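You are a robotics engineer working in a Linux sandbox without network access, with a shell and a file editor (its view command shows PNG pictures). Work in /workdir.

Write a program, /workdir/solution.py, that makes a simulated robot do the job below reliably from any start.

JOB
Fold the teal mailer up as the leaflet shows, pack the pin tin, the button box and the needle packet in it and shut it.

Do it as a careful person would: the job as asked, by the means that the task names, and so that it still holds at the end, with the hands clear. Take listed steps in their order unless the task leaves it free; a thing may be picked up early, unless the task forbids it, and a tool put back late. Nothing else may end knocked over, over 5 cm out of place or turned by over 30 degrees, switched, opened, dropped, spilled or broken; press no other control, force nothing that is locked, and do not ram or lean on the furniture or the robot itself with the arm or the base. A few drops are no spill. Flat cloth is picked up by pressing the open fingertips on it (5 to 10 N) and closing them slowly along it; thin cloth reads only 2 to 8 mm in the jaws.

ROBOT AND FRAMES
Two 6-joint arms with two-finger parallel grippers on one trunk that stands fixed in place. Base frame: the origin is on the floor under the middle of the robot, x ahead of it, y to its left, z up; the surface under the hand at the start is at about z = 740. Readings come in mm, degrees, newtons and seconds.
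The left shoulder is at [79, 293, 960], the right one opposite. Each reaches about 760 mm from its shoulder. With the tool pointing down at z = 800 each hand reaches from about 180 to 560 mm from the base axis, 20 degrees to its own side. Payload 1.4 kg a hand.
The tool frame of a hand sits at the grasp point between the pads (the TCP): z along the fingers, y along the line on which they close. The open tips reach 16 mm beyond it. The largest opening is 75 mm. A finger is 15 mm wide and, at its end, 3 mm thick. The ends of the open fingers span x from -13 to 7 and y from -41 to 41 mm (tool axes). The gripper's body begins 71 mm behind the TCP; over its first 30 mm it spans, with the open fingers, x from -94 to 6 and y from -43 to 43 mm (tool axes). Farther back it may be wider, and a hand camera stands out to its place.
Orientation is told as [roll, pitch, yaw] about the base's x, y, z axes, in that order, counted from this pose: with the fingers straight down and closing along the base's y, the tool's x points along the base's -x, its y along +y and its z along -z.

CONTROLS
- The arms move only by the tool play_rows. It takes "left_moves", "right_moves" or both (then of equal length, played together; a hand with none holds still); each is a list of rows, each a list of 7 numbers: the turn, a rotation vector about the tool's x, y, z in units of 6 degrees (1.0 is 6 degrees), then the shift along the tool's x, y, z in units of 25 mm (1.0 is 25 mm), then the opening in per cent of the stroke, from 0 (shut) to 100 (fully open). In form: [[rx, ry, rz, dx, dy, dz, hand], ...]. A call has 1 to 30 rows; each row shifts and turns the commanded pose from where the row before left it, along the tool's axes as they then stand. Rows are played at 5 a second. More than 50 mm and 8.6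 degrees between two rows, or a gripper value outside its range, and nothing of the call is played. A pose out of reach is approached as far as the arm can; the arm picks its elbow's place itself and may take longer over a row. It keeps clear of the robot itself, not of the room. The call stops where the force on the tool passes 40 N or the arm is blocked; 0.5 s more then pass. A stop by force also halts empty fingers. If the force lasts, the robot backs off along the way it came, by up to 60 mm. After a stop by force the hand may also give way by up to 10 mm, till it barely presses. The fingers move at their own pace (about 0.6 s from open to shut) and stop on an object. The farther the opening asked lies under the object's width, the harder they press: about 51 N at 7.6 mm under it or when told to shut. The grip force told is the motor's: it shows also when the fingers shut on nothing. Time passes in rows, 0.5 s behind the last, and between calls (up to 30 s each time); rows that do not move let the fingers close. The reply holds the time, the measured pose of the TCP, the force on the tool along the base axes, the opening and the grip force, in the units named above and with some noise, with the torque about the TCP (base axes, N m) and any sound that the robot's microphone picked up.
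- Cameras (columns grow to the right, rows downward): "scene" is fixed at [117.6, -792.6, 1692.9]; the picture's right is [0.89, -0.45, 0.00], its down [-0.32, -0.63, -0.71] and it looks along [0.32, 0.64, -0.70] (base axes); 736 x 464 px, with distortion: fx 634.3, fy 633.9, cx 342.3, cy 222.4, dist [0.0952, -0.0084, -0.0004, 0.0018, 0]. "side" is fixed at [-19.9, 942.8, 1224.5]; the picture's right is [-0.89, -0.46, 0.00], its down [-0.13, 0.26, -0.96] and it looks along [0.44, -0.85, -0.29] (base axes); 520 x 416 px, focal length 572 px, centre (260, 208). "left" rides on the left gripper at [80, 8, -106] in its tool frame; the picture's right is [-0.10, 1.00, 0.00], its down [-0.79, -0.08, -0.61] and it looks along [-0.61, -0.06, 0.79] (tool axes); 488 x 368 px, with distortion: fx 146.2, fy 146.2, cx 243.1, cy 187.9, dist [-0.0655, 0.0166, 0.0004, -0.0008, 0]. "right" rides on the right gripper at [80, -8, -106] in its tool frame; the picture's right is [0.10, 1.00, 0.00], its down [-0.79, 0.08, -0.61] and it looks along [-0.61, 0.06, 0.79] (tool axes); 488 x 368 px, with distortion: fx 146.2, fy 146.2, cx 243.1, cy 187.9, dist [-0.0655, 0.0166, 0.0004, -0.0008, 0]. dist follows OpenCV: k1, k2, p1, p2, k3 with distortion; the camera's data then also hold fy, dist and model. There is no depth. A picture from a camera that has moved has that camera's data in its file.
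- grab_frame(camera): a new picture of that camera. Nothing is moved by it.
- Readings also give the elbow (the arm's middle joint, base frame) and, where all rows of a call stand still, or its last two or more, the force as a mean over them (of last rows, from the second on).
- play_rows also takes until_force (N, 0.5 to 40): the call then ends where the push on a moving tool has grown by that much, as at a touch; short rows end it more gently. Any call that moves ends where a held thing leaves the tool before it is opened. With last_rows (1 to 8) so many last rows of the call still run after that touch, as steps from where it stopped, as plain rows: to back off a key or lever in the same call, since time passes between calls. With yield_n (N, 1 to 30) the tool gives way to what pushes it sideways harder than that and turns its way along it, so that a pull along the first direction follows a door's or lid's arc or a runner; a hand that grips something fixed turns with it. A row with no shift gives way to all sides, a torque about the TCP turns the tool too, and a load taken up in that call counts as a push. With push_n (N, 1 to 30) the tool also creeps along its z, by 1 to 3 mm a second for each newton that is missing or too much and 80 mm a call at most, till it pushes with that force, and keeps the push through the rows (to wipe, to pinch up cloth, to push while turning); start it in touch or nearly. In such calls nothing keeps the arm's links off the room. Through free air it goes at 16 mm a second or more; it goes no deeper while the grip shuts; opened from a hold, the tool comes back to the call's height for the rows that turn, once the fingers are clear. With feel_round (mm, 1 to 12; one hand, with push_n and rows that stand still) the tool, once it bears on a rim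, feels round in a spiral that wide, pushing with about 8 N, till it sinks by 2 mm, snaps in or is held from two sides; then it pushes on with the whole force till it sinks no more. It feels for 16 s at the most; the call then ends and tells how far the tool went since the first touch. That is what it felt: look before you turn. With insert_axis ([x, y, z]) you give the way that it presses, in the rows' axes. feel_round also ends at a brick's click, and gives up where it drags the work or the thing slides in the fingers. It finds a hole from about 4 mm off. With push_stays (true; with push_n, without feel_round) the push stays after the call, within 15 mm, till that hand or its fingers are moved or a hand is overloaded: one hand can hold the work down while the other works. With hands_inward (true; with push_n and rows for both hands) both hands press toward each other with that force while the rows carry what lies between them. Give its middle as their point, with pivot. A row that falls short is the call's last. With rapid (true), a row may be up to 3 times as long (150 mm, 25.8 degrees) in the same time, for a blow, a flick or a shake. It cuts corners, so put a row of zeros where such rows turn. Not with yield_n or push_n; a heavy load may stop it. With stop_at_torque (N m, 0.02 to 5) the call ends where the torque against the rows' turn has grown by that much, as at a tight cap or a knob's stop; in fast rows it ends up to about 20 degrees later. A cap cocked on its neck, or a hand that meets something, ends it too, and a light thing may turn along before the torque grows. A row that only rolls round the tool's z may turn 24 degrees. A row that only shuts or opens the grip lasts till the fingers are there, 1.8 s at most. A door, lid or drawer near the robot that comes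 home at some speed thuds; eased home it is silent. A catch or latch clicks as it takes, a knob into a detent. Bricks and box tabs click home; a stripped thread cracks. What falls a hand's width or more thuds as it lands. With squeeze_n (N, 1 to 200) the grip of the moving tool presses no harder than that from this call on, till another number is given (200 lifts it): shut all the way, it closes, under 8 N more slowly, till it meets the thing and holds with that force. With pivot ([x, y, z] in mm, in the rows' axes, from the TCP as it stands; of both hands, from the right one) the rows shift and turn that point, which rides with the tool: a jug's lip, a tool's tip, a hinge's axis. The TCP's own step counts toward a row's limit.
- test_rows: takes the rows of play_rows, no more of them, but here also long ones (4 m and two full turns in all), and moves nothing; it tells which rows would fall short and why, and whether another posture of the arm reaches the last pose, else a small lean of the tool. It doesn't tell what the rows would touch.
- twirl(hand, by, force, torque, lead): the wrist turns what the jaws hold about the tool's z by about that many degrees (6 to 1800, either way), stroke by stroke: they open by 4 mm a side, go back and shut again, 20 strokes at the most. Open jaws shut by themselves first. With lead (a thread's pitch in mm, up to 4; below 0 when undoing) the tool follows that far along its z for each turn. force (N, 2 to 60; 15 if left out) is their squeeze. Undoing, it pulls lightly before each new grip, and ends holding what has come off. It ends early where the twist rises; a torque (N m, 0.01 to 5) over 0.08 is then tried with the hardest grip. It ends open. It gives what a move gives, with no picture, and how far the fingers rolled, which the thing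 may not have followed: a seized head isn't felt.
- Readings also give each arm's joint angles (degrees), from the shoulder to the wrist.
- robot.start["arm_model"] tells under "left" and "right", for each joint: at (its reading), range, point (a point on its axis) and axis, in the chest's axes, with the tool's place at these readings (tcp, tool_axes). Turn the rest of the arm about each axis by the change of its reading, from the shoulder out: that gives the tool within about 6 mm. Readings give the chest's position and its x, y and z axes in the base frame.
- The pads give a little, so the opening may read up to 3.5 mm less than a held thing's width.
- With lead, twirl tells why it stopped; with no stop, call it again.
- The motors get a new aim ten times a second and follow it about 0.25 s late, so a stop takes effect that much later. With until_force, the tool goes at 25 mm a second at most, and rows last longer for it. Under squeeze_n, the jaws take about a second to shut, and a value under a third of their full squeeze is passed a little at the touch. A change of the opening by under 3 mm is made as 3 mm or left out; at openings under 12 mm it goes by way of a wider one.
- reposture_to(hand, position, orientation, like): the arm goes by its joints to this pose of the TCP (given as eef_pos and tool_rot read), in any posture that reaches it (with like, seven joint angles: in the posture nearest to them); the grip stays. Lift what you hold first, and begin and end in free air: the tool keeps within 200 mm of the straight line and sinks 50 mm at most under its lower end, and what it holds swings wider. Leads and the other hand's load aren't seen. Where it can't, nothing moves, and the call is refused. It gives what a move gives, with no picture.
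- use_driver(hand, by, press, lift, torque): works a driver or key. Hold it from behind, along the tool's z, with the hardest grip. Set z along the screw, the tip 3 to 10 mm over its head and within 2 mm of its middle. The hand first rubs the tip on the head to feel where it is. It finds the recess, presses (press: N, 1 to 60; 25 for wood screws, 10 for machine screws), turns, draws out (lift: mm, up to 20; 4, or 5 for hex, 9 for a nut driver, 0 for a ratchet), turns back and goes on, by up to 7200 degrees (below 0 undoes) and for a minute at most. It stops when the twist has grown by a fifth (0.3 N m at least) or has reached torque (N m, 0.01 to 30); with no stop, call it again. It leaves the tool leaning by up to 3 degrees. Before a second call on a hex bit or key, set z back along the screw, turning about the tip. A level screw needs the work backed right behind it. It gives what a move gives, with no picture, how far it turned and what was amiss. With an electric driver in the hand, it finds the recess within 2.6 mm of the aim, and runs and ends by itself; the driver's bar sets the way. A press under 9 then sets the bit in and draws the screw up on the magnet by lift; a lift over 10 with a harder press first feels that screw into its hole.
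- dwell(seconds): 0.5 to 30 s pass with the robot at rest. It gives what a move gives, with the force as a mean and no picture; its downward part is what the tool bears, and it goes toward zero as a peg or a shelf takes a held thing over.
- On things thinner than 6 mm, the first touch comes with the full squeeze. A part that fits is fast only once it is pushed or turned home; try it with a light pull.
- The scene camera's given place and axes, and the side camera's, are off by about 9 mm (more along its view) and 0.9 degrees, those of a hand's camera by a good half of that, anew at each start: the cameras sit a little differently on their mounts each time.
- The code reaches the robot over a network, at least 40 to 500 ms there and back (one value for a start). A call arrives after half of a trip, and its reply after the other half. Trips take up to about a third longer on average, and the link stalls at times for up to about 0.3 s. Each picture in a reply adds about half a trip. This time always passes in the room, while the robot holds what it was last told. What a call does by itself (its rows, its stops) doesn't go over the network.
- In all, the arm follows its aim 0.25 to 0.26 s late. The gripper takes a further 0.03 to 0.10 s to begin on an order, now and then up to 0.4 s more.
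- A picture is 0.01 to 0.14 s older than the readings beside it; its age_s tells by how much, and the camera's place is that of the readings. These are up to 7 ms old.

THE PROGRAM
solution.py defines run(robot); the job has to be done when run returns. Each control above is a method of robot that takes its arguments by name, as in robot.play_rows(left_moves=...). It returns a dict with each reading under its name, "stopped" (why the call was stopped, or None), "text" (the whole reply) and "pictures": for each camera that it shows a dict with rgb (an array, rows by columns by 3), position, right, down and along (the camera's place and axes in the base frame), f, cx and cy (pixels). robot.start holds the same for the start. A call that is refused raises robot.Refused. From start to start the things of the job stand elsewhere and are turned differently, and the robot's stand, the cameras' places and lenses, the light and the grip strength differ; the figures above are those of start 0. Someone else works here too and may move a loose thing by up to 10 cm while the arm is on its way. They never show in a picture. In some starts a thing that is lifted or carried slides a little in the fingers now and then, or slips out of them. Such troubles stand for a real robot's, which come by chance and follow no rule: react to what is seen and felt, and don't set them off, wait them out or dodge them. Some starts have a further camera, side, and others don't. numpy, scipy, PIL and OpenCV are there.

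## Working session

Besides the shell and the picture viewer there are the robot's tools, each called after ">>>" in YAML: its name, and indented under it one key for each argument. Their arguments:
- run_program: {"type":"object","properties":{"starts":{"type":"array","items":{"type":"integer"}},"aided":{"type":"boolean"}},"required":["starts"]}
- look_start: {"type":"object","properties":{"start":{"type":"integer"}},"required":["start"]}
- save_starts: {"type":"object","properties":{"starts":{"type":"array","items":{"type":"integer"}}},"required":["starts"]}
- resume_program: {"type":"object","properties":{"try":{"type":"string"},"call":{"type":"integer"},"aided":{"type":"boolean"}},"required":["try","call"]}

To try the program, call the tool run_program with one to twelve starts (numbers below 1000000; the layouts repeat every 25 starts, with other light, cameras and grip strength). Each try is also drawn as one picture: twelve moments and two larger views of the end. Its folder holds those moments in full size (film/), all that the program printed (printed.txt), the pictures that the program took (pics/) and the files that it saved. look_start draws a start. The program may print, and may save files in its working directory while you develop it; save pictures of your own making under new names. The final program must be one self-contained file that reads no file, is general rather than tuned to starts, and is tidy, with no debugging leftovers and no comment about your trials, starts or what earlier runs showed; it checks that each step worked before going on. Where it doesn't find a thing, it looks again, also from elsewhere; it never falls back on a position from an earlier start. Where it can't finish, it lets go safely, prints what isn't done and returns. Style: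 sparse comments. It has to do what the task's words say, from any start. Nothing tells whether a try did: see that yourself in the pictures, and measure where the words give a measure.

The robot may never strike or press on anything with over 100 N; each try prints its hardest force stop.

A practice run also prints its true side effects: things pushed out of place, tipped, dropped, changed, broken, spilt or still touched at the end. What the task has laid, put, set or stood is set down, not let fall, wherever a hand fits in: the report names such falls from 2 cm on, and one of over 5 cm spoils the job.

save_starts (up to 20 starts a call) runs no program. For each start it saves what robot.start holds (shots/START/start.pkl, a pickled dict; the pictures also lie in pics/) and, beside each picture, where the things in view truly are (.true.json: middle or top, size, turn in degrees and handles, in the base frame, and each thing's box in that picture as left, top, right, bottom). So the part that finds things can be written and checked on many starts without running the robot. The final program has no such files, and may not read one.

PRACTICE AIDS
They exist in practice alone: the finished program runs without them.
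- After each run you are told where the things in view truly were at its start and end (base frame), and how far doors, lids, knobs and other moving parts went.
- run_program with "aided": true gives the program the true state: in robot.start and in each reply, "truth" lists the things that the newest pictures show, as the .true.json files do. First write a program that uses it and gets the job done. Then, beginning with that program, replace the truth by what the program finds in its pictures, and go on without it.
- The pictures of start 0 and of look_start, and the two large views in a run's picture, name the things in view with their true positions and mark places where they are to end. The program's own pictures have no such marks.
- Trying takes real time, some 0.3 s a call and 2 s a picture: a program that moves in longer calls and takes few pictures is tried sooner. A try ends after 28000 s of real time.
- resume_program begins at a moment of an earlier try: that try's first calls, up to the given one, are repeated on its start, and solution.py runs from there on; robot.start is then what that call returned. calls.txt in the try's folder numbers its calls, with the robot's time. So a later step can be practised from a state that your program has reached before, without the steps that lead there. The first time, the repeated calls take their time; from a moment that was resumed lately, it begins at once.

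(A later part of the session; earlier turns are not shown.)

```bash
cd /workdir && cat src/h_job.py
```

```text
# ---------------------------------------------------------------- the job

PIN_FOR_BACK = tool([0, -25, CARD / 2], lean(0, -28), X)
PIN_FOR_FRONT = tool([25, 13, CARD / 2], lean(0, 7), X)
PACKING_GRIPS = [item_grip(yaw, 22) for yaw in (0, 180)]
SETTING_TIME = 8  # a crease that is held so long keeps about 0.6 of its fold


class Job(Bench):
    def grip_room(self, item, T, grip, things):
        return self.clearance(self.left, [T @ grip, raised(T @ grip, 50)], self.span(item, grip) + 12, things)

    def span(self, item, grip):
        return item.width if abs(grip[1, 1]) > 0.5 else item.length

    def holds(self, item, grip):
        return self.left.width > self.span(item, grip) - 4.2 and self.left.reply["left_finger_force"] > 4

    def locate(self, item):
        arm = self.left
        places = [] if item.state is None else [item.state[:3]]
        for place in places + [[self.near + 170, self.left_end - y, TABLE] for y in (150, 400)]:
            for view in self.glances(arm, around(place, 60), 270, arm.aim, 2):
                state = find_item(item, [view], self.free_top())
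                if state is not None:
                    item.state = state
                    return
        raise Setback(f"the {item.name} is not to be seen")

    def pick(self, item, grip):
        arm, span = self.left, self.span(item, grip)
        for _ in range(3):
            self.travel(arm, raised(placement(item.state) @ grip, 55), min(75, span + 18))
            state = find_item(item, [self.picture(arm)], self.free_top())
            if state is None:
                self.locate(item)
                raise Setback(f"the {item.name} has gone")
            state[3] = item.state[3] + wrap(state[3] - item.state[3], 180)
            moved, item.state = np.linalg.norm((state - item.state)[:4]), state
            if moved < 12:
                break
            if self.grip_room(item, placement(state), grip, self.things(item)) < 2:
                raise Setback(f"the {item.name} has been moved")
        T = placement(item.state) @ grip
        self.move(arm, raised(T, 22), step=12)
        arm.true_up()
        self.move(arm, T, step=10)
        self.jaws(arm, span - 5, rest=4)
        if not self.holds(item, grip):
            raise Setback(f"the fingers missed the {item.name}")

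    def put(self, item, grip, T, height):
        """Takes the item from where it was picked to a pose, at this height on the way."""
        arm, start = self.left, self.left.aim
        self.move(arm, raised(start, height), step=15, rest=0)
        if self.holds(item, grip):
            item.state = None
            self.travel(arm, raised(T @ grip, height))
            item.state = state_of(arm.pose @ inv(grip))
        if self.holds(item, grip):
            self.move(arm, raised(T @ grip, height - 15), step=12)
            arm.true_up()
            self.move(arm, raised(T @ grip, 0.5), step=8)
            self.jaws(arm, self.span(item, grip) + 5)
            self.move(arm, raised(T @ grip, height), step=15)
            item.state = state_of(T) * [1, 1, 1, 1, 0, 0]
        else:
            raise Setback(f"the {item.name} slipped")

    def is_handy(self, item):
        things = self.things(item)
        return max(self.grip_room(item, placement(item.state), grip, things) for grip in PACKING_GRIPS) > 6

    def park(self, item):
        """Lays an item along the table's left end, unless it is out of the way and easy to take."""
        if item.state is None:
            self.locate(item)
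        if item.points(item.state)[:, 1].min() > self.left_end - 95 and self.is_handy(item):
            return
        things, start, options = self.things(item), placement(item.state), []
        grips = [(min(12, self.grip_room(item, start, item_grip(yaw, leaning), things)) - leaning / 15 - yaw % 180 / 30,
                  item_grip(yaw, leaning)) for yaw in (0, 90, 180, 270) for leaning in (10, 22, 35, 47)]
        slots = [np.array([x, self.left_end - y, TABLE + item.HEIGHT / 2, yaw, 0, 0]) for y in (42, 90)
                 for x in np.arange(max(self.near + 45, 270), 610, 15) for yaw in (0, 90, 180, 270)]
        slots = [(state[1] / 5 - state[3] % 180 / 30 - np.linalg.norm((state - item.state)[:2]) / 40, placement(state))
                 for state in slots if things.query(item.points(state))[0].min() > 14
                 and self.table_margins(item.points(state))[0].min() > 15]
        for _, grip in sorted(grips, key=lambda option: -option[0])[:6]:
            for _, slot in sorted(slots, key=lambda option: -option[0]):
                if (self.grip_room(item, slot, grip, things) > 8
                        and max(self.grip_room(item, slot, other, things) for other in PACKING_GRIPS) > 10):
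                    self.pick(item, grip)
                    return self.put(item, grip, slot, 40)
        raise Setback(f"no place for the {item.name}")

    def lay_out(self):
        """Slides the blank till its lid points to the right and both hands have room."""
        left, right = self.arms
        plans = [(right, tuck_lift_path(8)[1::3] + [behind(225, 75, 55), behind(250, 69, 63), lid_grip(5, 27),
                                                    lid_grip(152, 75)], 20, PIN_FOR_BACK),
                 (left, [PIN_FOR_BACK, before(100, 44, 62), front_grip(30), front_grip(90)], 30, lid_grip(88, 50)),
                 (left, [before(75, 50, 52), front_push(150)[0]], 0, PIN_FOR_FRONT),
                 (right, [PIN_FOR_FRONT, raised(PIN_FOR_FRONT, 110)], 0, front_push(90)[0]),
                 (left, [wall_grip(1)], 30, None)]
        self.find_blank_again(left)
        for strokes in range(10):
            place, gain = self.best_place(plans, 180)
            if gain < 0.7 + 0.02 * strokes**2:
                return
            self.slide_blank(place)
            self.find_blank_again(right)
        raise Setback("the blank does not slide")

    def take_lid(self):
        arm, back = self.right, self.angle("back")
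        slope = back + self.angle("lid")
        T = behind(*chain_end([WALL, LID_REACH], [back, slope - back])[0], 90 - max(slope, 27))
        self.travel(arm, self.frame @ backed(T, 95), 50)
        self.work(arm, [backed(T, 25), T], [50, 32], step=12)
        self.grip_card(arm)

    def fold_back_wall(self):
        left, right = self.arms
        self.go_home(right)
        self.look(left, PIN_FOR_BACK)
        if self.angle("back") > 75:
            return
        self.pin_floor(left, PIN_FOR_BACK, 14)
        for overlap in (10, 12, 9, 11, 14, None):
            self.look(right, behind(200, 60, 20))
            if chain_end([WALL, LID, TUCK], [self.angle(name) for name in ("back", "lid", "tuck")])[0][1] > 32:
                break
            if overlap is None:
                raise Setback("the tuck does not come off the table")
            self.travel(right, self.frame @ behind(203, 50, 0), 0)
            self.approach(right, behind(203, 8, 0), 20)
            self.work(right, behind(203, -4.5, 0), step=4)
            path = tuck_lift_path(overlap)
            self.work(right, path[:2], step=3, rest=0)
            self.work(right, path[2:], step=12, rest=0)
            self.work(right, [behind(150, 125, 48), behind(195, 85, 52), behind(225, 75, 55)], step=14)
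            self.expect({"back": 6, "lid": 11})
        self.take_lid()
        self.expect({"back": 88, "lid": -40})
        self.box = creased(self.box, {("back ear", side): -28 for side in (1, -1)})
        legs = [leg for leg in ((15, 25), (32, 40), (50, 60), (72, 85), (100, 115), (128, 140), (152,))
                if leg[-1] > self.angle("back")]
        crease = apply(inv(lid_grip(0, 0)), (46.5 + WALL) * Y)
        self.push(right, [[lid_push(angle) for angle in leg] for leg in legs], 1.5, crease)
        self.wait(SETTING_TIME)
        self.work(right, [lid_grip(130, 70), lid_grip(110, 60), lid_grip(88, 50)], step=10)
        self.check_grip(right)
        self.unpin(left)
        self.look(left, before(100, 90, 62))
        if self.angle("back") < 70:
            raise Setback("the back wall does not stand")

    def start_front_wall(self):
        """With the mailer tipped up by its lid, the front wall can be gripped and rolled up."""
        left, right = self.arms
        if right.opening > 0:
            self.look(right)
            self.take_lid()
        self.look(left, before(100, 90, 62))
        down = right.aim
        self.travel(left, self.frame @ before(100, 90, 62), 60)
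        self.expect({"front": 50})
        self.move(right, self.frame @ raised(turn(-14 * X, 46.5 * Y), 36) @ inv(self.frame) @ down, step=8)
        self.work(left, [before(90, 44, 62), before(28, 44, 62)], step=12)
        self.jaws(left, 0, rest=4)
        self.move_both([{right: down, left: self.frame @ front_grip(30)}], step=8)
        self.check_grip(left)
        self.jaws(right, 50)
        self.move(right, backed(down, 90))
        self.work(left, [front_grip(angle) for angle in range(40, 91, 10)], step=12, rest=10)
        self.work(left, [front_grip(70), front_grip(52)], step=12)
        self.jaws(left, 26)
        self.work(left, front_grip(52, 85))

    def fold_front_wall(self):
        left, right = self.arms
        self.look(left)
        if self.angle("front") < 25:
            self.start_front_wall()
        self.go_home(right)
        self.look(left, before(75, 50, 52))
        if self.angle("front") < 25:
            raise Setback("the front wall lies flat")
        if self.angle("front") < 78:
            self.travel(left, self.frame @ before(85, 50, 52), 0)
            self.pin_floor(right, PIN_FOR_FRONT, 20)
            self.expect({"front": 88})
            self.box = creased(self.box, {("front ear", side): -12 for side in (1, -1)})
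            legs = (min(30, self.angle("front") - 12), 50, 70), (85, 100), (115, 130), (140, 150)
            self.push(left, [[front_push(angle) for angle in leg] for leg in legs], 2)
            self.wait(SETTING_TIME)
            self.work(left, [front_push(angle)[0] for angle in (130, 105, 80)] + [before(50, 90, 45)], step=12)
            self.unpin(right)
            self.go_home(right)
            self.look(left, wall_grip(1))
        if self.angle("front") < 74:
            raise Setback("the front wall does not stand")

    def fold_ear(self, arm, wall):
        side, name = arm.side, (wall + " ear", arm.side)
        outward = pose(30 * side * X)
        self.prepare(arm, [raised(outward @ ear_push(wall, side, -24)[0], 110)]
                     + [outward @ ear_push(wall, side, -24)[0]] + [ear_push(wall, side, a)[0] for a in (0, 90, 155)], 0)
        if self.angle(name) > 80:
            return
        start = min(self.angle(name), -20) - 6
        T, way = ear_push(wall, side, start)
        T = pose(-7 * way) @ T
        self.travel(arm, self.frame @ raised(outward @ T, 110), 0)
        self.approach(arm, [outward @ T, T], 20)
        self.expect({name: 90, wall: self.angle(wall) - 4})
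        legs = np.linspace(start, 40, 4), (55, 70), (90, 110), (125, 140), (155,)
        lag = self.push(arm, [[ear_push(wall, side, angle) for angle in leg] for leg in legs], 1.5)
        self.expect({name: 0.6 * (155 - np.degrees(max(0, lag) / 30))})
        self.wait(SETTING_TIME)
        off = ear_push(wall, side, 60)[0]
        self.work(arm, [raised(ear_push(wall, side, angle)[0], 2) for angle in (130, 100, 75)]
                  + [pose([25 * side, 0, 15]) @ off, pose([45 * side, 0, 110]) @ off], step=12)
        self.look(arm)
        if self.angle(name) < 76:
            raise Setback(f"the {wall} ear does not stay in")

    def square_back_wall(self, arm):
        """Pulls the back wall upright by its ear, so that the side wall can close over the ear."""
        back = self.angle("back")
        self.travel(arm, self.frame @ raised(back_ear_grip(arm.side, back), 100), 30)
        self.work(arm, back_ear_grip(arm.side, back), step=12)
        self.jaws(arm, 0, rest=4)
        self.expect({"back": 84})
        if arm.width > 1:
            pull = self.frame[:3, :3] @ [0, -2, -2]
            self.move(arm, [self.frame @ back_ear_grip(arm.side, 85),
                            arm.loaded(self.frame @ back_ear_grip(arm.side, 92), pull)], step=6, rest=4)
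        self.work(arm, back_ear_grip(arm.side, 88), 26, rest=3)
        self.work(arm, raised(back_ear_grip(arm.side, 88), 90))
        self.look(arm)

    def fold_side(self, arm):
        side, holder, path = arm.side, arm.other, side_path(arm.side)
        under = [beside(side, 210, -15, 6, 45), beside(side, 176, -15, 6, 48)]
        self.prepare(arm, [raised(under[0], 60), under[0]] + [T for T, _ in path[1::2]], 25)
        if self.angle("back") < 81:
            self.square_back_wall(arm)
        clicks, outer = self.clicks, self.angle(("outer wall", side))
        self.travel(arm, self.frame @ raised(under[0], 60), 0)
        self.expect({("outer wall", side): 90, ("wall top", side): 85, ("inner wall", side): 92, "back": 88, "front": 90})
        self.work(holder, raised(holder.hold, 40), step=8)
        self.work(arm, under, step=12)
        self.move_both([{holder: self.frame @ holder.hold, arm: self.frame @ path[0][0]}], step=8)
        self.bear_down(holder)
        self.work(arm, *zip(*path[1:6]), step=10)
        self.work(arm, *zip(*path[6:]), step=8)
        self.lock_side(arm)
        self.look(arm)
        if self.clicks == clicks or self.angle(("outer wall", side)) < 78:
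            raise Setback("the side wall did not lock")

    def lock_side(self, arm):
        """Pinches the double wall lightly, draws the inner wall down and presses its tab home."""
        def astride(height):
            return tool([75 * arm.side, 18, height], -Z, Y)

        self.work(arm, astride(16), step=4, rest=0)
        self.work(arm, 4 * [astride(16)], [22, 17, 13, 9], rest=3)
        self.work(arm, astride(8), step=3)
        self.work(arm, astride(12), 25, rest=3)
        self.work(arm, astride(82))
        top = tool([74 * arm.side, 5, 57], lean(8 * arm.side, 0), Y)
        self.work(arm, raised(top, 20), 0, rest=3)
        self.work(arm, raised(top, 3))
        self.move(arm, arm.loaded(self.frame @ top, -14 * Z), step=4)
        self.work(arm, raised(top, 70))

    def make_room_to_pack(self):
        left = self.left
        if left.hold is None:
            self.take_wall(left)
        hands = [packed_pose(item, height) @ PACKING_GRIPS[0] for item in self.items for height in (0, 80)]
        self.arrange(left, [(left, hands, 40, None)], 90)
        self.let_go(left)

    def is_inside(self, item):
        x, y, _ = apply(inv(self.frame), item.state[:3])
        return abs(x) < 60 and abs(y) < 40

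    def pack(self, item):
        self.go_home(self.right)
        if item.state is None or not self.is_inside(item):
            if item.state is None or not self.is_handy(item):
                self.park(item)
            self.look(self.left)
            things = self.things(item)
            grip = max(PACKING_GRIPS, key=lambda grip: self.grip_room(item, placement(item.state), grip, things))
            self.pick(item, grip)
            self.put(item, grip, self.frame @ packed_pose(item) @ PACKING_GRIPS[0] @ inv(grip), 80)
            self.seen_by = None
        self.locate(item)
        item.packed = self.is_inside(item)
        if not item.packed:
            raise Setback(f"the {item.name} is not in the mailer")

    def fold_wing(self, arm):
        side, name = arm.side, ("wing", arm.side)
        start = backed(wing_grip(side, 90, -39, 0), 50)
        self.prepare(arm, [raised(start, 50), start] + [wing_grip(side, 90, -39, a) for a in (0, 55, 110, 160)], 25,
                     90 - 30 * side)
        back, lid, angle = self.angle("back"), self.angle("lid"), self.angle(name)
        T = wing_grip(side, back, lid, angle)
        self.travel(arm, self.frame @ raised(backed(T, 50), 50), 41)
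        self.approach(arm, backed(T, 50))
        self.work(arm, T, step=14)
        self.grip_card(arm)
        self.expect({name: 95, "lid": -39})
        self.work(arm, [wing_grip(side, back, lid + t * (-39 - lid), angle + t * (160 - angle))
                        for t in np.linspace(0.125, 1, 8)], step=11)
        self.wait(SETTING_TIME)
        self.work(arm, [wing_grip(side, back, -39, a) for a in (140, 120, 100)], step=12)
        self.check_grip(arm)
        self.jaws(arm, 22)
        T = wing_grip(side, back, -39, 100)
        self.work(arm, [backed(T, 45), raised(backed(T, 60), 50)])
        self.look(arm)
        if self.angle(name) < 84:
            raise Setback("the wing does not stay in")

    def closing_poses(self, side):
        start = backed(tuck_grip(side, 90, -39, 0), 45)
        return ([raised(start, 30), start] + [tuck_grip(side, 90, -39 - 56 * t, 145 * t) for t in (0, 0.5, 1)]
                + [backed(wedge(side, 136, -7, 72), 45), wedge(side, 92, 40, 72), wedge(side, 92, 15, 20),
                   wedge(side, 21, 32, 30), wedge(side, 0, 88, 55)])

    def fold_tuck(self, arm):
        """Folds the tuck to a little under a right angle: then it presses on the front wall and holds the lid."""
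        side = arm.side
        self.prepare(arm, self.closing_poses(side), 40, 90 + 15 * side)
        back, lid, angle = self.angle("back"), self.angle("lid"), self.angle("tuck")
        T = tuck_grip(side, back, lid, angle)
        self.travel(arm, self.frame @ raised(backed(T, 45), 30), 38)
        self.approach(arm, backed(T, 45))
        self.work(arm, T, step=14)
        self.grip_card(arm)
        self.expect({"tuck": 85, "lid": -44})
        self.work(arm, [tuck_grip(side, back, lid + t * (-95 - lid), angle + t * (145 - angle))
                        for t in np.linspace(0.1, 1, 10)], step=12)
        self.wait(SETTING_TIME)
        self.work(arm, [tuck_grip(side, back, *angles) for angles in ((-75, 115), (-55, 95), (-40, 88))], step=12)
        self.check_grip(arm)
        self.jaws(arm, 22)
        T = tuck_grip(side, back, -40, 88)
        self.work(arm, [backed(T, 40), raised(backed(T, 50), 50)])
        self.look(arm)
        if self.angle("tuck") < 70:
            raise Setback("the tuck does not stay in")

    def shut(self, arm):
        """Carries the lid down in a pinch that keeps the tuck bent till it is behind the front wall."""
        def pinched(*stages):
            return zip(*[(wedge(side, lift, tilt, wedge_opening(tilt, tuck)), wedge_opening(tilt, tuck))
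                         for lift, tilt, tuck in stages])

        side = arm.side
        self.prepare(arm, self.closing_poses(side), 40, 90 + 15 * side)
        lift = 180 - self.angle("back") - self.angle("lid")
        T = wedge(side, lift + 7, -7, 72)
        self.travel(arm, self.frame @ raised(backed(T, 45), 30), 72)
        self.approach(arm, backed(T, 45))
        self.work(arm, T, step=14)
        self.expect({"lid": 88, "tuck": 88})
        self.work(arm, [wedge(side, now, lift - now, 72) for now in np.linspace(lift, 92, 4)], step=12)
        self.work(arm, *pinched((92, 42, 95), (92, 30, 110), (92, 15, 122)), step=8, rest=2)
        self.let_go(arm.other)
        self.work(arm, *pinched((80, 17, 122), (65, 20, 122), (50, 24, 122), (35, 28, 122), (28, 30, 122), (21, 32, 122)),
                  step=8)
        self.work(arm, [wedge(side, 21, 45, 42), wedge(side, 21, 58, 55)], [42, 55], step=8)
        self.work(arm, [wedge(side, 14, 70, 55), wedge(side, 7, 82, 55), wedge(side, 0, 88, 55)], step=6)
        T = arm.aim
        self.move(arm, arm.loaded(T, -10 * Z), step=4, rest=3)
        self.move(arm, [T, raised(T, 70)], step=10)
        self.wait(3)
        self.look(arm)
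        if self.angle("lid") < 80:
            raise Setback("the lid does not stay shut")

    def withdraw(self):
        """Frees both hands, whatever they were doing."""
        self.seen_by = None
        for arm in sorted(self.arms, key=lambda arm: arm.hold is not None):
            arm.hold = None
            try:
                self.move(arm, arm.pose, arm.opening if arm.width < 1 else min(75, arm.width + 14), step=6, rest=3)
                if self.clearance(arm, [arm.aim], arm.opening, self.things()) < 15:
                    self.move(arm, [backed(arm.aim, 40), raised(backed(arm.aim, 50), 50)], step=12)
                self.go_home(arm)
            except Setback:
                pass

    def steps(self):
        left, right = self.arms
        return [("find the mailer", self.survey),
                *[(f"put the {item.name} aside", self.park, item) for item in self.items],
                ("lay the blank out", self.lay_out),
                ("fold the back wall", self.fold_back_wall),
                ("fold the front wall", self.fold_front_wall),
                *[(f"fold the {arm.name} {wall} ear", self.fold_ear, arm, wall)
                  for arm, wall in ((right, "front"), (right, "back"), (left, "back"), (left, "front"))],
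                *[(f"roll and lock the {arm.name} side wall", self.fold_side, arm) for arm in (left, right)],
                ("place the mailer for packing", self.make_room_to_pack),
                *[(f"pack the {item.name}", self.pack, item) for item in self.items],
                *[(f"fold the {arm.name} wing", self.fold_wing, arm) for arm in (right, left)],
                ("fold the tuck", self.fold_tuck, left),
                ("shut the lid", self.shut, left)]

    def attempt(self, name, step, *arguments):
        for _ in range(4):
            try:
                step(*arguments)
                return True
            except (Setback, self.robot.Refused) as setback:
                print(f"Could not {name}: {setback}.")
                self.withdraw()
        return False

    def carry_out(self):
        steps = self.steps()
        while steps and self.attempt(*steps[0]):
            steps.pop(0)
        self.withdraw()
        print("Not done: " + "; ".join(name for name, *_ in steps) if steps else "The mailer is folded, packed and shut.")


def run(robot):
    Job(robot).carry_out()
```

```bash
cd /workdir && cat src/d_vision.py src/e_rig.py
```

```text
# ---------------------------------------------------------------- vision

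def chroma(rgb):
    scale = rgb.max(-1) + 10
    return (rgb[..., 0] - rgb[..., 1]) / scale, (rgb[..., 1] - rgb[..., 2]) / scale


def sample(image, pixels):
    pixels = pixels.astype(np.float32)
    return cv2.remap(image, pixels[..., 0], pixels[..., 1], cv2.INTER_LINEAR)


class View:
    """A hand camera's picture. Its evidence is 1 on a colour, -1 on bare wood and 0 elsewhere."""

    def __init__(self, arm, picture):
        self.arm, self.lens, self.joints, self.reading = arm, picture, arm.joints, arm.reading
        self.rgb = picture["rgb"].astype(np.float32)
        self.camera = self.camera_with(arm.errors)
        smooth = cv2.GaussianBlur(self.rgb, (0, 0), 0.7)
        red, yellow = chroma(smooth)
        self.yellowness = yellow
        teal = (red < -0.13) & (abs(yellow - 0.07) < 0.19)
        wood = (red > 0.04) & (yellow > 0.11) & (yellow < 0.35)
        dark = (smooth[..., 0] < 0.42 * np.median(smooth[wood | (red == red.max())][:, 0])) & (red > -0.06) & (yellow > -0.1)
        wood &= ~dark
        masks = {"teal": teal, "dark": dark, "red": (red > 0.42) & (yellow < 0.15), "blue": yellow < -0.17,
                 "yellow": (yellow > 0.38) & (abs(red - 0.19) < 0.17)}
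        ridges = (cv2.morphologyEx(red, cv2.MORPH_TOPHAT, np.ones((7, 7))) / 0.2).clip(0, 1)
        self.flutes = cv2.GaussianBlur(ridges - np.float32(0.3) * teal, (0, 0), 0.8)
        self.evidence = {colour: np.float32(mask) - (~mask & (wood | teal)) for colour, mask in masks.items()}

    def camera_with(self, errors):
        return self.arm.corrected(self.reading, self.joints, errors) @ self.arm.mount @ pose(errors[6:9], errors[9:12])

    def project(self, points):
        local = apply(inv(self.camera), points)
        x, y = np.moveaxis(local[..., :2] / np.maximum(local[..., 2:], 5), -1, 0)
        k1, k2, p1, p2, k3 = self.lens.get("dist", np.zeros(5))
        r = np.minimum(x * x + y * y, 9)
        gain = 1 + r * (k1 + r * (k2 + r * k3))
        x, y = x * gain + 2 * p1 * x * y + p2 * (r + 2 * x * x), y * gain + p1 * (r + 2 * y * y) + 2 * p2 * x * y
        focal = self.lens["f"], self.lens.get("fy", self.lens["f"])
        return np.clip(np.stack([x, y], -1) * focal + (self.lens["cx"], self.lens["cy"]), -3000, 3000)

    def render(self, shape, state):
        """Mask of the shape, its outline pixels and the indices of those that face the camera."""
        pixels = self.project(shape.points(state))
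        mask = np.zeros(self.rgb.shape[:2], np.uint8)
        facing = [face for face in shape.faces if cv2.contourArea(pixels[face].astype(np.float32), True) < 0]
        for face in facing:
            cv2.fillPoly(mask, [np.round(pixels[face] * 16).astype(np.int32)], 1, shift=4)
        return mask, pixels, np.concatenate(facing + [np.zeros(0, int)])

    def edges(self, shape, state, reach):
        """Silhouette points, their outward normals and how far out the picture's edge lies (nan if unseen)."""
        mask, pixels, chosen = self.render(shape, state)
        along = pixels[shape.next[chosen]] - pixels[chosen]
        length = np.linalg.norm(along, axis=1, keepdims=True) + 1e-9
        middle, normals = pixels[chosen] + along / 2, along[:, ::-1] * (-1, 1) / length
        framed = (middle > 4).all(1) & (middle < np.array(mask.shape[::-1]) - 5).all(1)
        keep = framed & (length[:, 0] > 0.8)
        if keep.any():
            keep &= sample(mask, middle[:, None] + normals[:, None] * [[2], [4]]).sum(1) == 0
        chosen, middle, normals = chosen[keep], middle[keep], normals[keep]
        if not len(chosen):
            return chosen, normals, np.zeros(0)
        offsets, half = np.arange(-reach - 2.5, reach + 2.6, 0.5), 5
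        lines = middle[:, None] + normals[:, None] * offsets[:, None]
        evidence, rgb = sample(self.evidence[shape.colour], lines), sample(self.rgb, lines)
        windows = np.lib.stride_tricks.sliding_window_view(rgb, 2 * half + 1, axis=1)
        contrast = windows[..., 0] - windows[..., -1]
        cover = np.einsum("nkcw,nkc->nkw", windows - windows[..., -1:], contrast) / ((contrast**2).sum(-1) + 1)[..., None]
        shift = (np.clip(cover, 0, 1).sum(-1) - half - 0.5) / 2
        crossing = (evidence[:, :-2 * half] > 0.6) & (evidence[:, 2 * half:] < -0.6) & (abs(shift) < 0.6)
        gaps = np.where(crossing, offsets[half:-half] + shift, np.inf)
        gaps = gaps[np.arange(len(gaps)), abs(gaps).argmin(1)]
        hidden = (abs(evidence[:, [len(offsets) // 2 - half, len(offsets) // 2 + half]]) < 0.3).any(1)
        return chosen, normals, np.where(np.isinf(gaps) & hidden, np.nan, gaps)


def overlap(shape, state, views):
    return sum(shape.likeness(state, view) for view in views)


def climb(shape, state, steps, views, scales=(1, 0.5, 0.25), least_gain=0):
    """Coarse search for the state that covers most of the shape's colour."""
    best = overlap(shape, state, views)
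    moves = np.eye(len(state))[list(steps)] * np.array(list(steps.values()))[:, None]
    for scale in scales:
        for _ in range(8):
            before = best
            for move in np.r_[moves, -moves] * scale:
                score = overlap(shape, state + move, views)
                if score > best + least_gain:
                    best, state = score, state + move
            if best == before:
                break
    return best, state


def scan(state, name, hope, views):
    """The state with the best angle for one flap; where the pictures tell nothing, that is the one hoped for."""
    def score(angle):
        return overlap(MAILER, creased(state, {name: angle}), views) - 8 * np.log1p(((angle - hope) / 15) ** 2)

    rough = max(range(-48, 135, 4), key=score)
    return creased(state, {name: max(range(rough - 3, rough + 4), key=score)})


class Fit:
    """Least-squares match of a shape's silhouette to the pictures' edges, under a prior."""

    def __init__(self, shape, state, spread, views, prior=None, reaches=(9, 6, 4, 3, 2, 2)):
        prior = state if prior is None else prior
        free = np.flatnonzero(spread)
        stiffness = np.diag(spread[free] ** -2.0)
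        self.state, self.camera = state.copy(), views[0].camera
        for reach in reaches:
            rows, gaps = [], []
            for view in views:
                chosen, normals, seen = view.edges(shape, self.state, reach)
                ends = np.r_[chosen, shape.next[chosen]]
                motion = slopes(lambda s: view.project(shape.points(s, ends)), self.state, free)
                rows.append(np.einsum("enik,ni->nk", motion.reshape(2, -1, 2, len(free)), normals) / 2)
                gaps.append(seen)
            rows, gaps = np.concatenate(rows), np.concatenate(gaps)
            found = np.isfinite(gaps)
            rows, misses, noise = rows[found], np.zeros(found.sum()), max(0.5, reach / 4)
            for _ in range(5):
                weighted = rows.T / (noise**2 + misses**2) / 3
                self.information = weighted @ rows + stiffness
                change = np.linalg.solve(self.information,
                                         weighted @ gaps[found] + stiffness @ (prior - self.state)[free])
                misses = gaps[found] - rows @ change
            self.state[free] += change
        self.matched = int((abs(misses) < 1.5).sum())
        self.quality = self.matched / max(1, (~np.isnan(gaps)).sum())
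        self.doubt = np.zeros(len(state))
        self.doubt[free] = np.sqrt(np.diag(np.linalg.inv(self.information)))


GRID = np.stack(np.meshgrid(np.arange(60, 960, 4.0), np.arange(-760, 520, 4.0), [TABLE], indexing="ij"), -1)[:, :, 0]


def blobs(view, colour, height):
    """Middle and area of each patch of a colour, as if it lay at this height over the table."""
    seen = sample(view.evidence[colour], view.project(GRID + Z * height)) > 0.5
    count, labels = cv2.connectedComponents(cv2.morphologyEx(seen.astype(np.uint8), cv2.MORPH_CLOSE, np.ones((3, 3))))
    return sorted(((16.0 * (labels == i).sum(), *GRID[labels == i].mean(0)[:2]) for i in range(1, count)), reverse=True)


def top_view(views, images, height=0):
    """One layer on the grid for each picture, masked where it doesn't show that place."""
    layers = []
    for view, image in zip(views, images):
        pixels, rays = view.project(GRID + Z * height), apply(inv(view.camera), GRID)
        seen = (pixels > 2).all(-1) & (pixels < np.array(image.shape[::-1]) - 3).all(-1)
        seen &= (rays[..., 2] > 0.45 * np.linalg.norm(rays, axis=-1)) & (sample(view.evidence["dark"], pixels) < 0.5)
        layers.append(np.ma.array(sample(image, pixels), mask=~seen))
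    return np.ma.array(layers)


def find_table(views, blank):
    """Limits of the free table top: near edge, leaflet (for each y of the grid), left end and reels."""
    xs, ys = GRID[:, 0, 0], GRID[0, :, 1]
    x, y = apply(placement(blank), 45 * Y)[:2]
    wood = top_view(views, [-view.evidence["teal"] for view in views])
    tint = top_view(views, [view.yellowness for view in views])
    around = np.hypot(GRID[..., 0] - x, GRID[..., 1] - y) < 230
    for layer, bare in zip(tint, wood):
        layer -= np.ma.median(layer[around & (bare.filled(0) > 0.9)])
    tint, wood = np.ma.median(tint, axis=0), wood.mean(0).filled(0)
    covered = sum((top_view(views, [view.evidence[colour] for view in views], 8) > 0.5).mean(0).filled(0)
                  for colour in ("red", "yellow", "blue"))
    covered = cv2.dilate(np.uint8((covered > 0.3) & (GRID[..., 1] > y)), np.ones((5, 5))) > 0
    covered |= cKDTree(MAILER.cloud(blank)).query(GRID)[0] < 14

    def step(profile, places, low, high):
        rise = np.convolve(profile, np.repeat([1, -1], 4), "same")
        return places[np.where((places > low) & (places < high), rise, -np.inf).argmax()] - 2

    tint = np.ma.array(tint.clip(-0.1, 0), mask=tint.mask | covered)
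    near = step(np.ma.median(tint[:, abs(ys - y) < 300], axis=1).filled(-0.1), xs, 110, x)
    rows = (xs > near + 20) & (xs < near + 340)
    left_end = step(-np.ma.median(tint[rows], axis=0).filled(-0.1), ys, y + 150, 450)
    blocked = ~covered & ((wood < 0.5) | (tint.filled(-1) < -0.09))
    right_end = ys[(blocked[rows].mean(0) > 0.2) & (ys < y - 130) | (ys == ys[0])].max() + 24
    blocked &= (GRID[..., 0] > x + 130) & (ys > right_end) & (ys < left_end - 15)
    far = np.where(binary_opening(blocked, np.ones((4, 4))), GRID[..., 0], xs[-1]).min(0) - 6
    return near, minimum_filter1d(far, 9), left_end, right_end


def find_item(item, views, table):
    """State of an item that lies on a part of the grid, or None."""
    votes = top_view(views, [view.evidence[item.colour] for view in views], 12) > 0.5
    density = cv2.blur(votes.mean(0).filled(0) * table, (7, 7))
    i, j = np.unravel_index(density.argmax(), density.shape)
    views = [view for view, seen in zip(views, votes.filled(False)) if seen[i - 3:i + 4, j - 3:j + 4].sum() > 20]
    if not views:
        return None
    views = sorted(views, key=lambda view: np.linalg.norm(view.camera[:3, 3] - GRID[i, j]))[:3]
    starts = [np.r_[GRID[i, j] + Z * item.HEIGHT / 2, yaw, 0, 0] for yaw in (0, 45, 90, 135)]
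    rough = max((climb(item, s, {0: 6, 1: 6, 3: 15}, views) for s in starts), key=lambda t: t[0])[1]
    fit = Fit(item, rough, np.array([10, 10, 0, 15, 0, 0]), views, reaches=(4, 3, 2, 2))
    return fit.state if fit.matched > 10 and fit.quality > 0.5 else None


def find_blank(view):
    """Rough state of the flat blank from one picture, or None."""
    patches = blobs(view, "teal", 0)
    if not patches or patches[0][0] < 30000:
        return None
    starts = [flat_state(*(patches[0][1:] - apply(turn(Z * yaw), 45 * Y)[:2]), yaw) for yaw in range(0, 360, 20)]
    tries = sorted((climb(MAILER, s, {0: 24, 1: 24, 3: 10}, [view], [1]) for s in starts), key=lambda t: -t[0])
    return max((climb(MAILER, s, {0: 12, 1: 12, 3: 5}, [view]) for _, s in tries[:5]), key=lambda t: t[0])[1]


def find_fingertips(arm, views):
    """Where the middle of the open fingertips lies in the camera's frame, or None."""
    mount = arm.mount @ pose(arm.errors[6:9], arm.errors[9:12])
    views = [copy.copy(view) for view in views]
    for view in views:
        view.camera = mount
    fit = Fit(finger_shape(arm.width), np.zeros(6), np.array([5, 5, 5, 0.3, 0.3, 0.3]), views)
    return apply(inv(mount) @ placement(fit.state), TIP) if fit.matched > 20 * len(views) else None


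def calibrate(arms, sightings):
    """Joint offsets and camera mounts from sightings (view, fit, rest) of the flat blank.

    Sightings with the same `rest` saw the blank in the same place. Returns its last place.
    """
    x = np.r_[arms[0].errors, arms[1].errors, np.zeros(3 + 3 * sightings[-1][2])]
    for _, fit, rest in sightings:
        x[36 + 3 * rest:][:3] = fit.state[[0, 1, 3]]
    spread = np.r_[2 * [0.5, 0.5, 0.5, 3, 2, 3, 4, 4, 7, 0.4, 0.4, 0.4, 2, 2, 2, 0.4, 0.4, 0.2], np.full(len(x) - 36, 1e4)]
    for attempt in range(5):
        information, pull = np.diag(spread**-2.0), -x / spread**2
        for view, fit, rest in sightings:
            def miss(v):
                state = state_of(fit.camera @ inv(view.camera_with(v)) @ placement(flat_state(*v[18:])))
                return wrap(state - fit.state[:6])

            slots = np.r_[18 * arms.index(view.arm) + np.arange(18), 36 + 3 * rest + np.arange(3)]
            error, rows = miss(x[slots]), slopes(miss, x[slots])
            weight = np.linalg.inv(np.linalg.inv(fit.information) + 0.12**2 * rows[:, :6] @ rows[:, :6].T)
            if attempt > 1:
                weight /= 1 + (error @ weight @ error / 30) ** 2
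            information[np.ix_(slots, slots)] += rows.T @ weight @ rows
            pull[slots] -= rows.T @ weight @ error
        for i, arm in enumerate(arms):
            def tip_miss(v):
                return apply(inv(arm.mount @ pose(v[:3], v[3:])), TIP) - arm.tip_in_camera

            if arm.tip_in_camera is not None:
                slots = 18 * i + np.arange(6, 12)
                rows = slopes(tip_miss, x[slots])
                information[np.ix_(slots, slots)] += rows.T @ rows / 0.5**2
                pull[slots] -= rows.T @ tip_miss(x[slots]) / 0.5**2
        x += np.linalg.solve(information, pull)
    for arm, errors in zip(arms, (x[:18], x[18:36])):
        arm.errors, arm.base = errors, arm.base_with(errors)
    for view, *_ in sightings:
        view.camera = view.camera_with(view.arm.errors)
    return flat_state(*x[-3:])


# ---------------------------------------------------------------- motion

JOINT_WEIGHTS = np.array([1, 1, 1, 1, 1, 0.5])


class Rig:
    """Moves both arms by true poses and keeps them clear of the room and of each other."""

    def __init__(self, robot):
        self.robot = robot
        self.arms = self.left, self.right = [Arm(name, robot.start) for name in ("left", "right")]
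        self.left.other, self.right.other = self.right, self.left
        self.random = np.random.default_rng(1)
        self.near, self.far, self.left_end, self.right_end = 0.0, np.full(GRID.shape[1], 520.0), 0.0, 1e3
        self.middle = 0.0
        self.clicks = 0
        self.settle()

    def note(self, reply):
        for arm in self.arms:
            arm.reply = reply
        self.clicks += bool(re.search(r"heard:.*click", reply["text"]))
        return reply

    def settle(self):
        for arm in self.arms:
            arm.command, arm.aim = arm.reading, arm.pose

    def wait(self, seconds):
        self.note(self.robot.dwell(seconds=seconds))

    def picture(self, arm):
        return View(arm, self.robot.grab_frame(camera=arm.name)["pictures"][arm.name])

    def move(self, arm, poses, opening=None, step=20, rest=1):
        """Goes through the poses. A single opening is set at once, a list of them along the way."""
        poses = np.reshape(poses, (-1, 4, 4))
        if opening is not None and not np.ndim(opening):
            arm.opening, opening = opening, None
        self.play([{arm: (T, arm.opening if opening is None else opening[i])} for i, T in enumerate(poses)], step, rest)

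    def move_both(self, legs, step=20, rest=1):
        self.play([{arm: (T, arm.opening) for arm, T in leg.items()} for leg in legs], step, rest)

    def jaws(self, arm, opening, rest=3):
        self.move(arm, arm.aim, opening, rest=rest)

    def play(self, legs, step, rest):
        rows, leg_of_row = {arm: [] for arm in self.arms}, []
        for index, leg in enumerate(legs):
            goals = {arm: leg.get(arm, (arm.aim, arm.opening)) for arm in self.arms}
            commands = {arm: arm.aim_at(goals[arm][0]) for arm in self.arms}
            changes = [inv(arm.command) @ commands[arm] for arm in self.arms]
            count = 1 + int(max(max(np.linalg.norm(D[:3, 3]) / step, np.linalg.norm(rotvec_of(D)) / min(8, 0.7 * step))
                                for D in changes))
            for arm in self.arms:
                path = [blend(arm.command, commands[arm], t) for t in np.linspace(0, 1, count + 1)]
                for A, B, opening in zip(path, path[1:], np.linspace(arm.opening, goals[arm][1], count + 1)[1:]):
                    D = inv(A) @ B
                    rows[arm].append(np.r_[rotvec_of(D) / 6, D[:3, 3] / 25, min(100, opening / 0.75)].tolist())
                arm.command, arm.opening = commands[arm], goals[arm][1]
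            leg_of_row += [index] * count
        for arm in self.arms:
            rows[arm] += [[0] * 6 + rows[arm][-1][6:]] * rest
        for first in range(0, len(leg_of_row) + rest, 30):
            moves = {arm.name + "_moves": rows[arm][first:first + 30] for arm in self.arms}
            reply = self.note(self.robot.play_rows(**moves))
            reason = reply["stopped"] or ("out of reach" if "out of reach" in reply["text"] else None)
            if reason:
                number = re.search(r"row (\d+)", reason)
                row = min(first + (int(number[1]) - 1 if number else 0), len(leg_of_row) - 1)
                for arm in self.arms:
                    arm.command, arm.opening = arm.reading, rows[arm][row][6] * 0.75
                if "left the tool" in reason:
                    return self.play(legs[leg_of_row[row]:], step, rest)
                self.settle()
                raise Setback(reason)

    def table_margins(self, points):
        """Room between points and the leaflet, the reels and the robot's platform."""
        x, y, z = points[:, :3].T
        return [np.interp(y, GRID[0, :, 1], self.far) + 0.3 * (z - TABLE) - x,
                np.maximum(y - self.right_end, z - TABLE - 90),
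                np.maximum(np.maximum(x - 160, z - 865), np.minimum(x - 80, 800 - z))]

    def margins(self, arm, T, opening, other, things):
        """Room left at a pose; `other` are the other arm's spheres, `things` a tree of points to keep off."""
        spheres = arm.spheres(T, opening)
        centres, index = spheres[:, :3], np.arange(len(spheres))
        housing = np.linalg.norm(centres - apply(arm.mirror, SHOULDER - 20 * Z), axis=1) - 90
        gaps = self.table_margins(centres) + [
            np.where(index < len(index) - 18, housing, np.inf),
            np.where(index < 24, np.inf, centres[:, 2] - TABLE + 8),
            (cdist(centres, other[:, :3]) - other[:, 3]).min(1) - 5,
            things.query(centres, distance_upper_bound=120)[0]]
        return np.r_[(gaps - spheres[:, 3]).min(1), 3 * arm.solve(T)[1]]

    def clearance(self, arm, poses, opening, things):
        other = arm.other.spheres(arm.other.pose, arm.other.opening)
        return min(self.margins(arm, T, opening, other, things).min() for T in poses)

    def things(self):
        return cKDTree(np.zeros((1, 3)))

    def travel(self, arm, goal, opening=None):
        """Goes to a pose through free air, by the first route that leaves room."""
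        opening = arm.opening if opening is None else opening
        widest, things = max(opening, arm.opening), self.things()
        wanted = min(20, self.clearance(arm, [arm.aim, goal], widest, things) - 2)

        def joints(T):
            return np.clip(arm.solve(T)[0], *(LIMITS.T + arm.errors[:6] + [[5], [-5]]))

        def route(lift_from, lift_to, by_home):
            stops = [raised(arm.aim, lift_from)] * (lift_from > 0) + [self.home_pose(arm)] * by_home
            stops = [arm.solve(arm.aim)[0], *map(joints, stops + [raised(goal, lift_to)] * (lift_to > 0)), arm.solve(goal)[0]]
            return [arm.forward(q) for a, b in zip(stops, stops[1:])
                    for q in np.linspace(a, b, 2 + int((abs(b - a) / [4, 4, 5, 7, 7, 8]).max()))[1:]]

        best = -np.inf, None
        for choice in sorted(np.ndindex(4, 4, 2), key=lambda c: c[0] + c[1] + 2.5 * c[2]):
            poses = route(50 * choice[0], 50 * choice[1], choice[2])
            best = max(best, (self.clearance(arm, poses, widest, things), poses), key=lambda option: option[0])
            if best[0] >= wanted:
                break
        self.move(arm, best[1], opening, step=40)
        arm.true_up()

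    def home_pose(self, arm):
        return tool([330, self.middle + 300 * arm.side, 920], lean(8, 8 * arm.side), 0.6 * arm.side * Y - X)

    def go_home(self, arm):
        if not np.allclose(arm.aim, self.home_pose(arm), atol=0.2):
            self.travel(arm, self.home_pose(arm))

    def viewpoints(self, arm, target, distance, count):
        """Poses from which the hand's camera sees the target over its fingers, with their joint angles."""
        options, things = [], self.things()
        for _ in range(4000):
            T = tool(np.zeros(3), lean(*self.random.uniform(-40, 40, 2)), np.array([*self.random.normal(size=2), 0]))
            camera = T @ arm.mount
            sight = camera[:3, :3] @ unit(self.random.uniform([-0.5, -0.6, 1], [0.5, -0.2, 1]))
            T = pose(target - camera[:3, 3] - sight * distance * self.random.uniform(0.85, 1.2)) @ T
            if sight[2] < -0.7 and arm.solve(T)[1] > 10 and self.clearance(arm, [T], 75, things) > 25:
                options.append(T)
                if len(options) == count:
                    break
        options = options or [self.home_pose(arm)]
        return options, np.array([arm.solve(T)[0] for T in options]) * JOINT_WEIGHTS

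    def tour(self, arm, target, distance, count):
        """Viewpoints that differ as much as they can."""
        options, angles = self.viewpoints(arm, target, distance, 12 * count)
        taken = []
        while len(taken) < min(count, len(options)):
            taken.append(cdist(angles, angles[taken] if taken else [angles.mean(0)]).min(1).argmax())
        return [options[i] for i in sorted(taken, key=lambda i: angles[i, 5])]

    def share_shown(self, arm, T, points):
        """The share of the points that the hand's camera sees, past its own fingers and the other arm."""
        camera, other = T @ arm.mount, arm.other.spheres(arm.other.pose, arm.other.opening)[::3]
        local, centres = apply(inv(camera), points), apply(inv(camera), other[:, :3])
        u, v = (local[:, :2] / local[:, 2:].clip(1)).T
        nearest = (centres @ local.T / (local**2).sum(1)).clip(0, 1)[..., None] * local
        hidden = (np.linalg.norm(nearest - centres[:, None], axis=2) < other[:, 3:] + 7).any(0)
        return np.mean((abs(u) < 1.6) & (v > -1.2) & (v < (1.3 * abs(u) - 0.55).clip(-0.15, 1.2)) & ~hidden)

    def glances(self, arm, points, distance, like, count=3, merit=lambda eye: 0):
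        """Pictures of some points: first a good one from a posture like the given one, then from elsewhere."""
        target = points.mean(0)
        options, angles = self.viewpoints(arm, target, distance, 60)
        eyes = np.array([(T @ arm.mount)[:3, 3] for T in options])
        scores = np.array([self.share_shown(arm, T, points) + merit(eye) + 0.4 * unit(eye - target)[2]
                           - 0.3 * np.linalg.norm(eye - target) / distance for T, eye in zip(options, eyes)])
        scores -= np.linalg.norm(angles - arm.solve(like)[0] * JOINT_WEIGHTS, axis=1) / 700
        for _ in range(count):
            best = scores.argmax()
            self.travel(arm, options[best])
            yield self.picture(arm)
            scores -= 0.5 * np.exp(-((np.linalg.norm(eyes - eyes[best], axis=1) / 130) ** 2))
```

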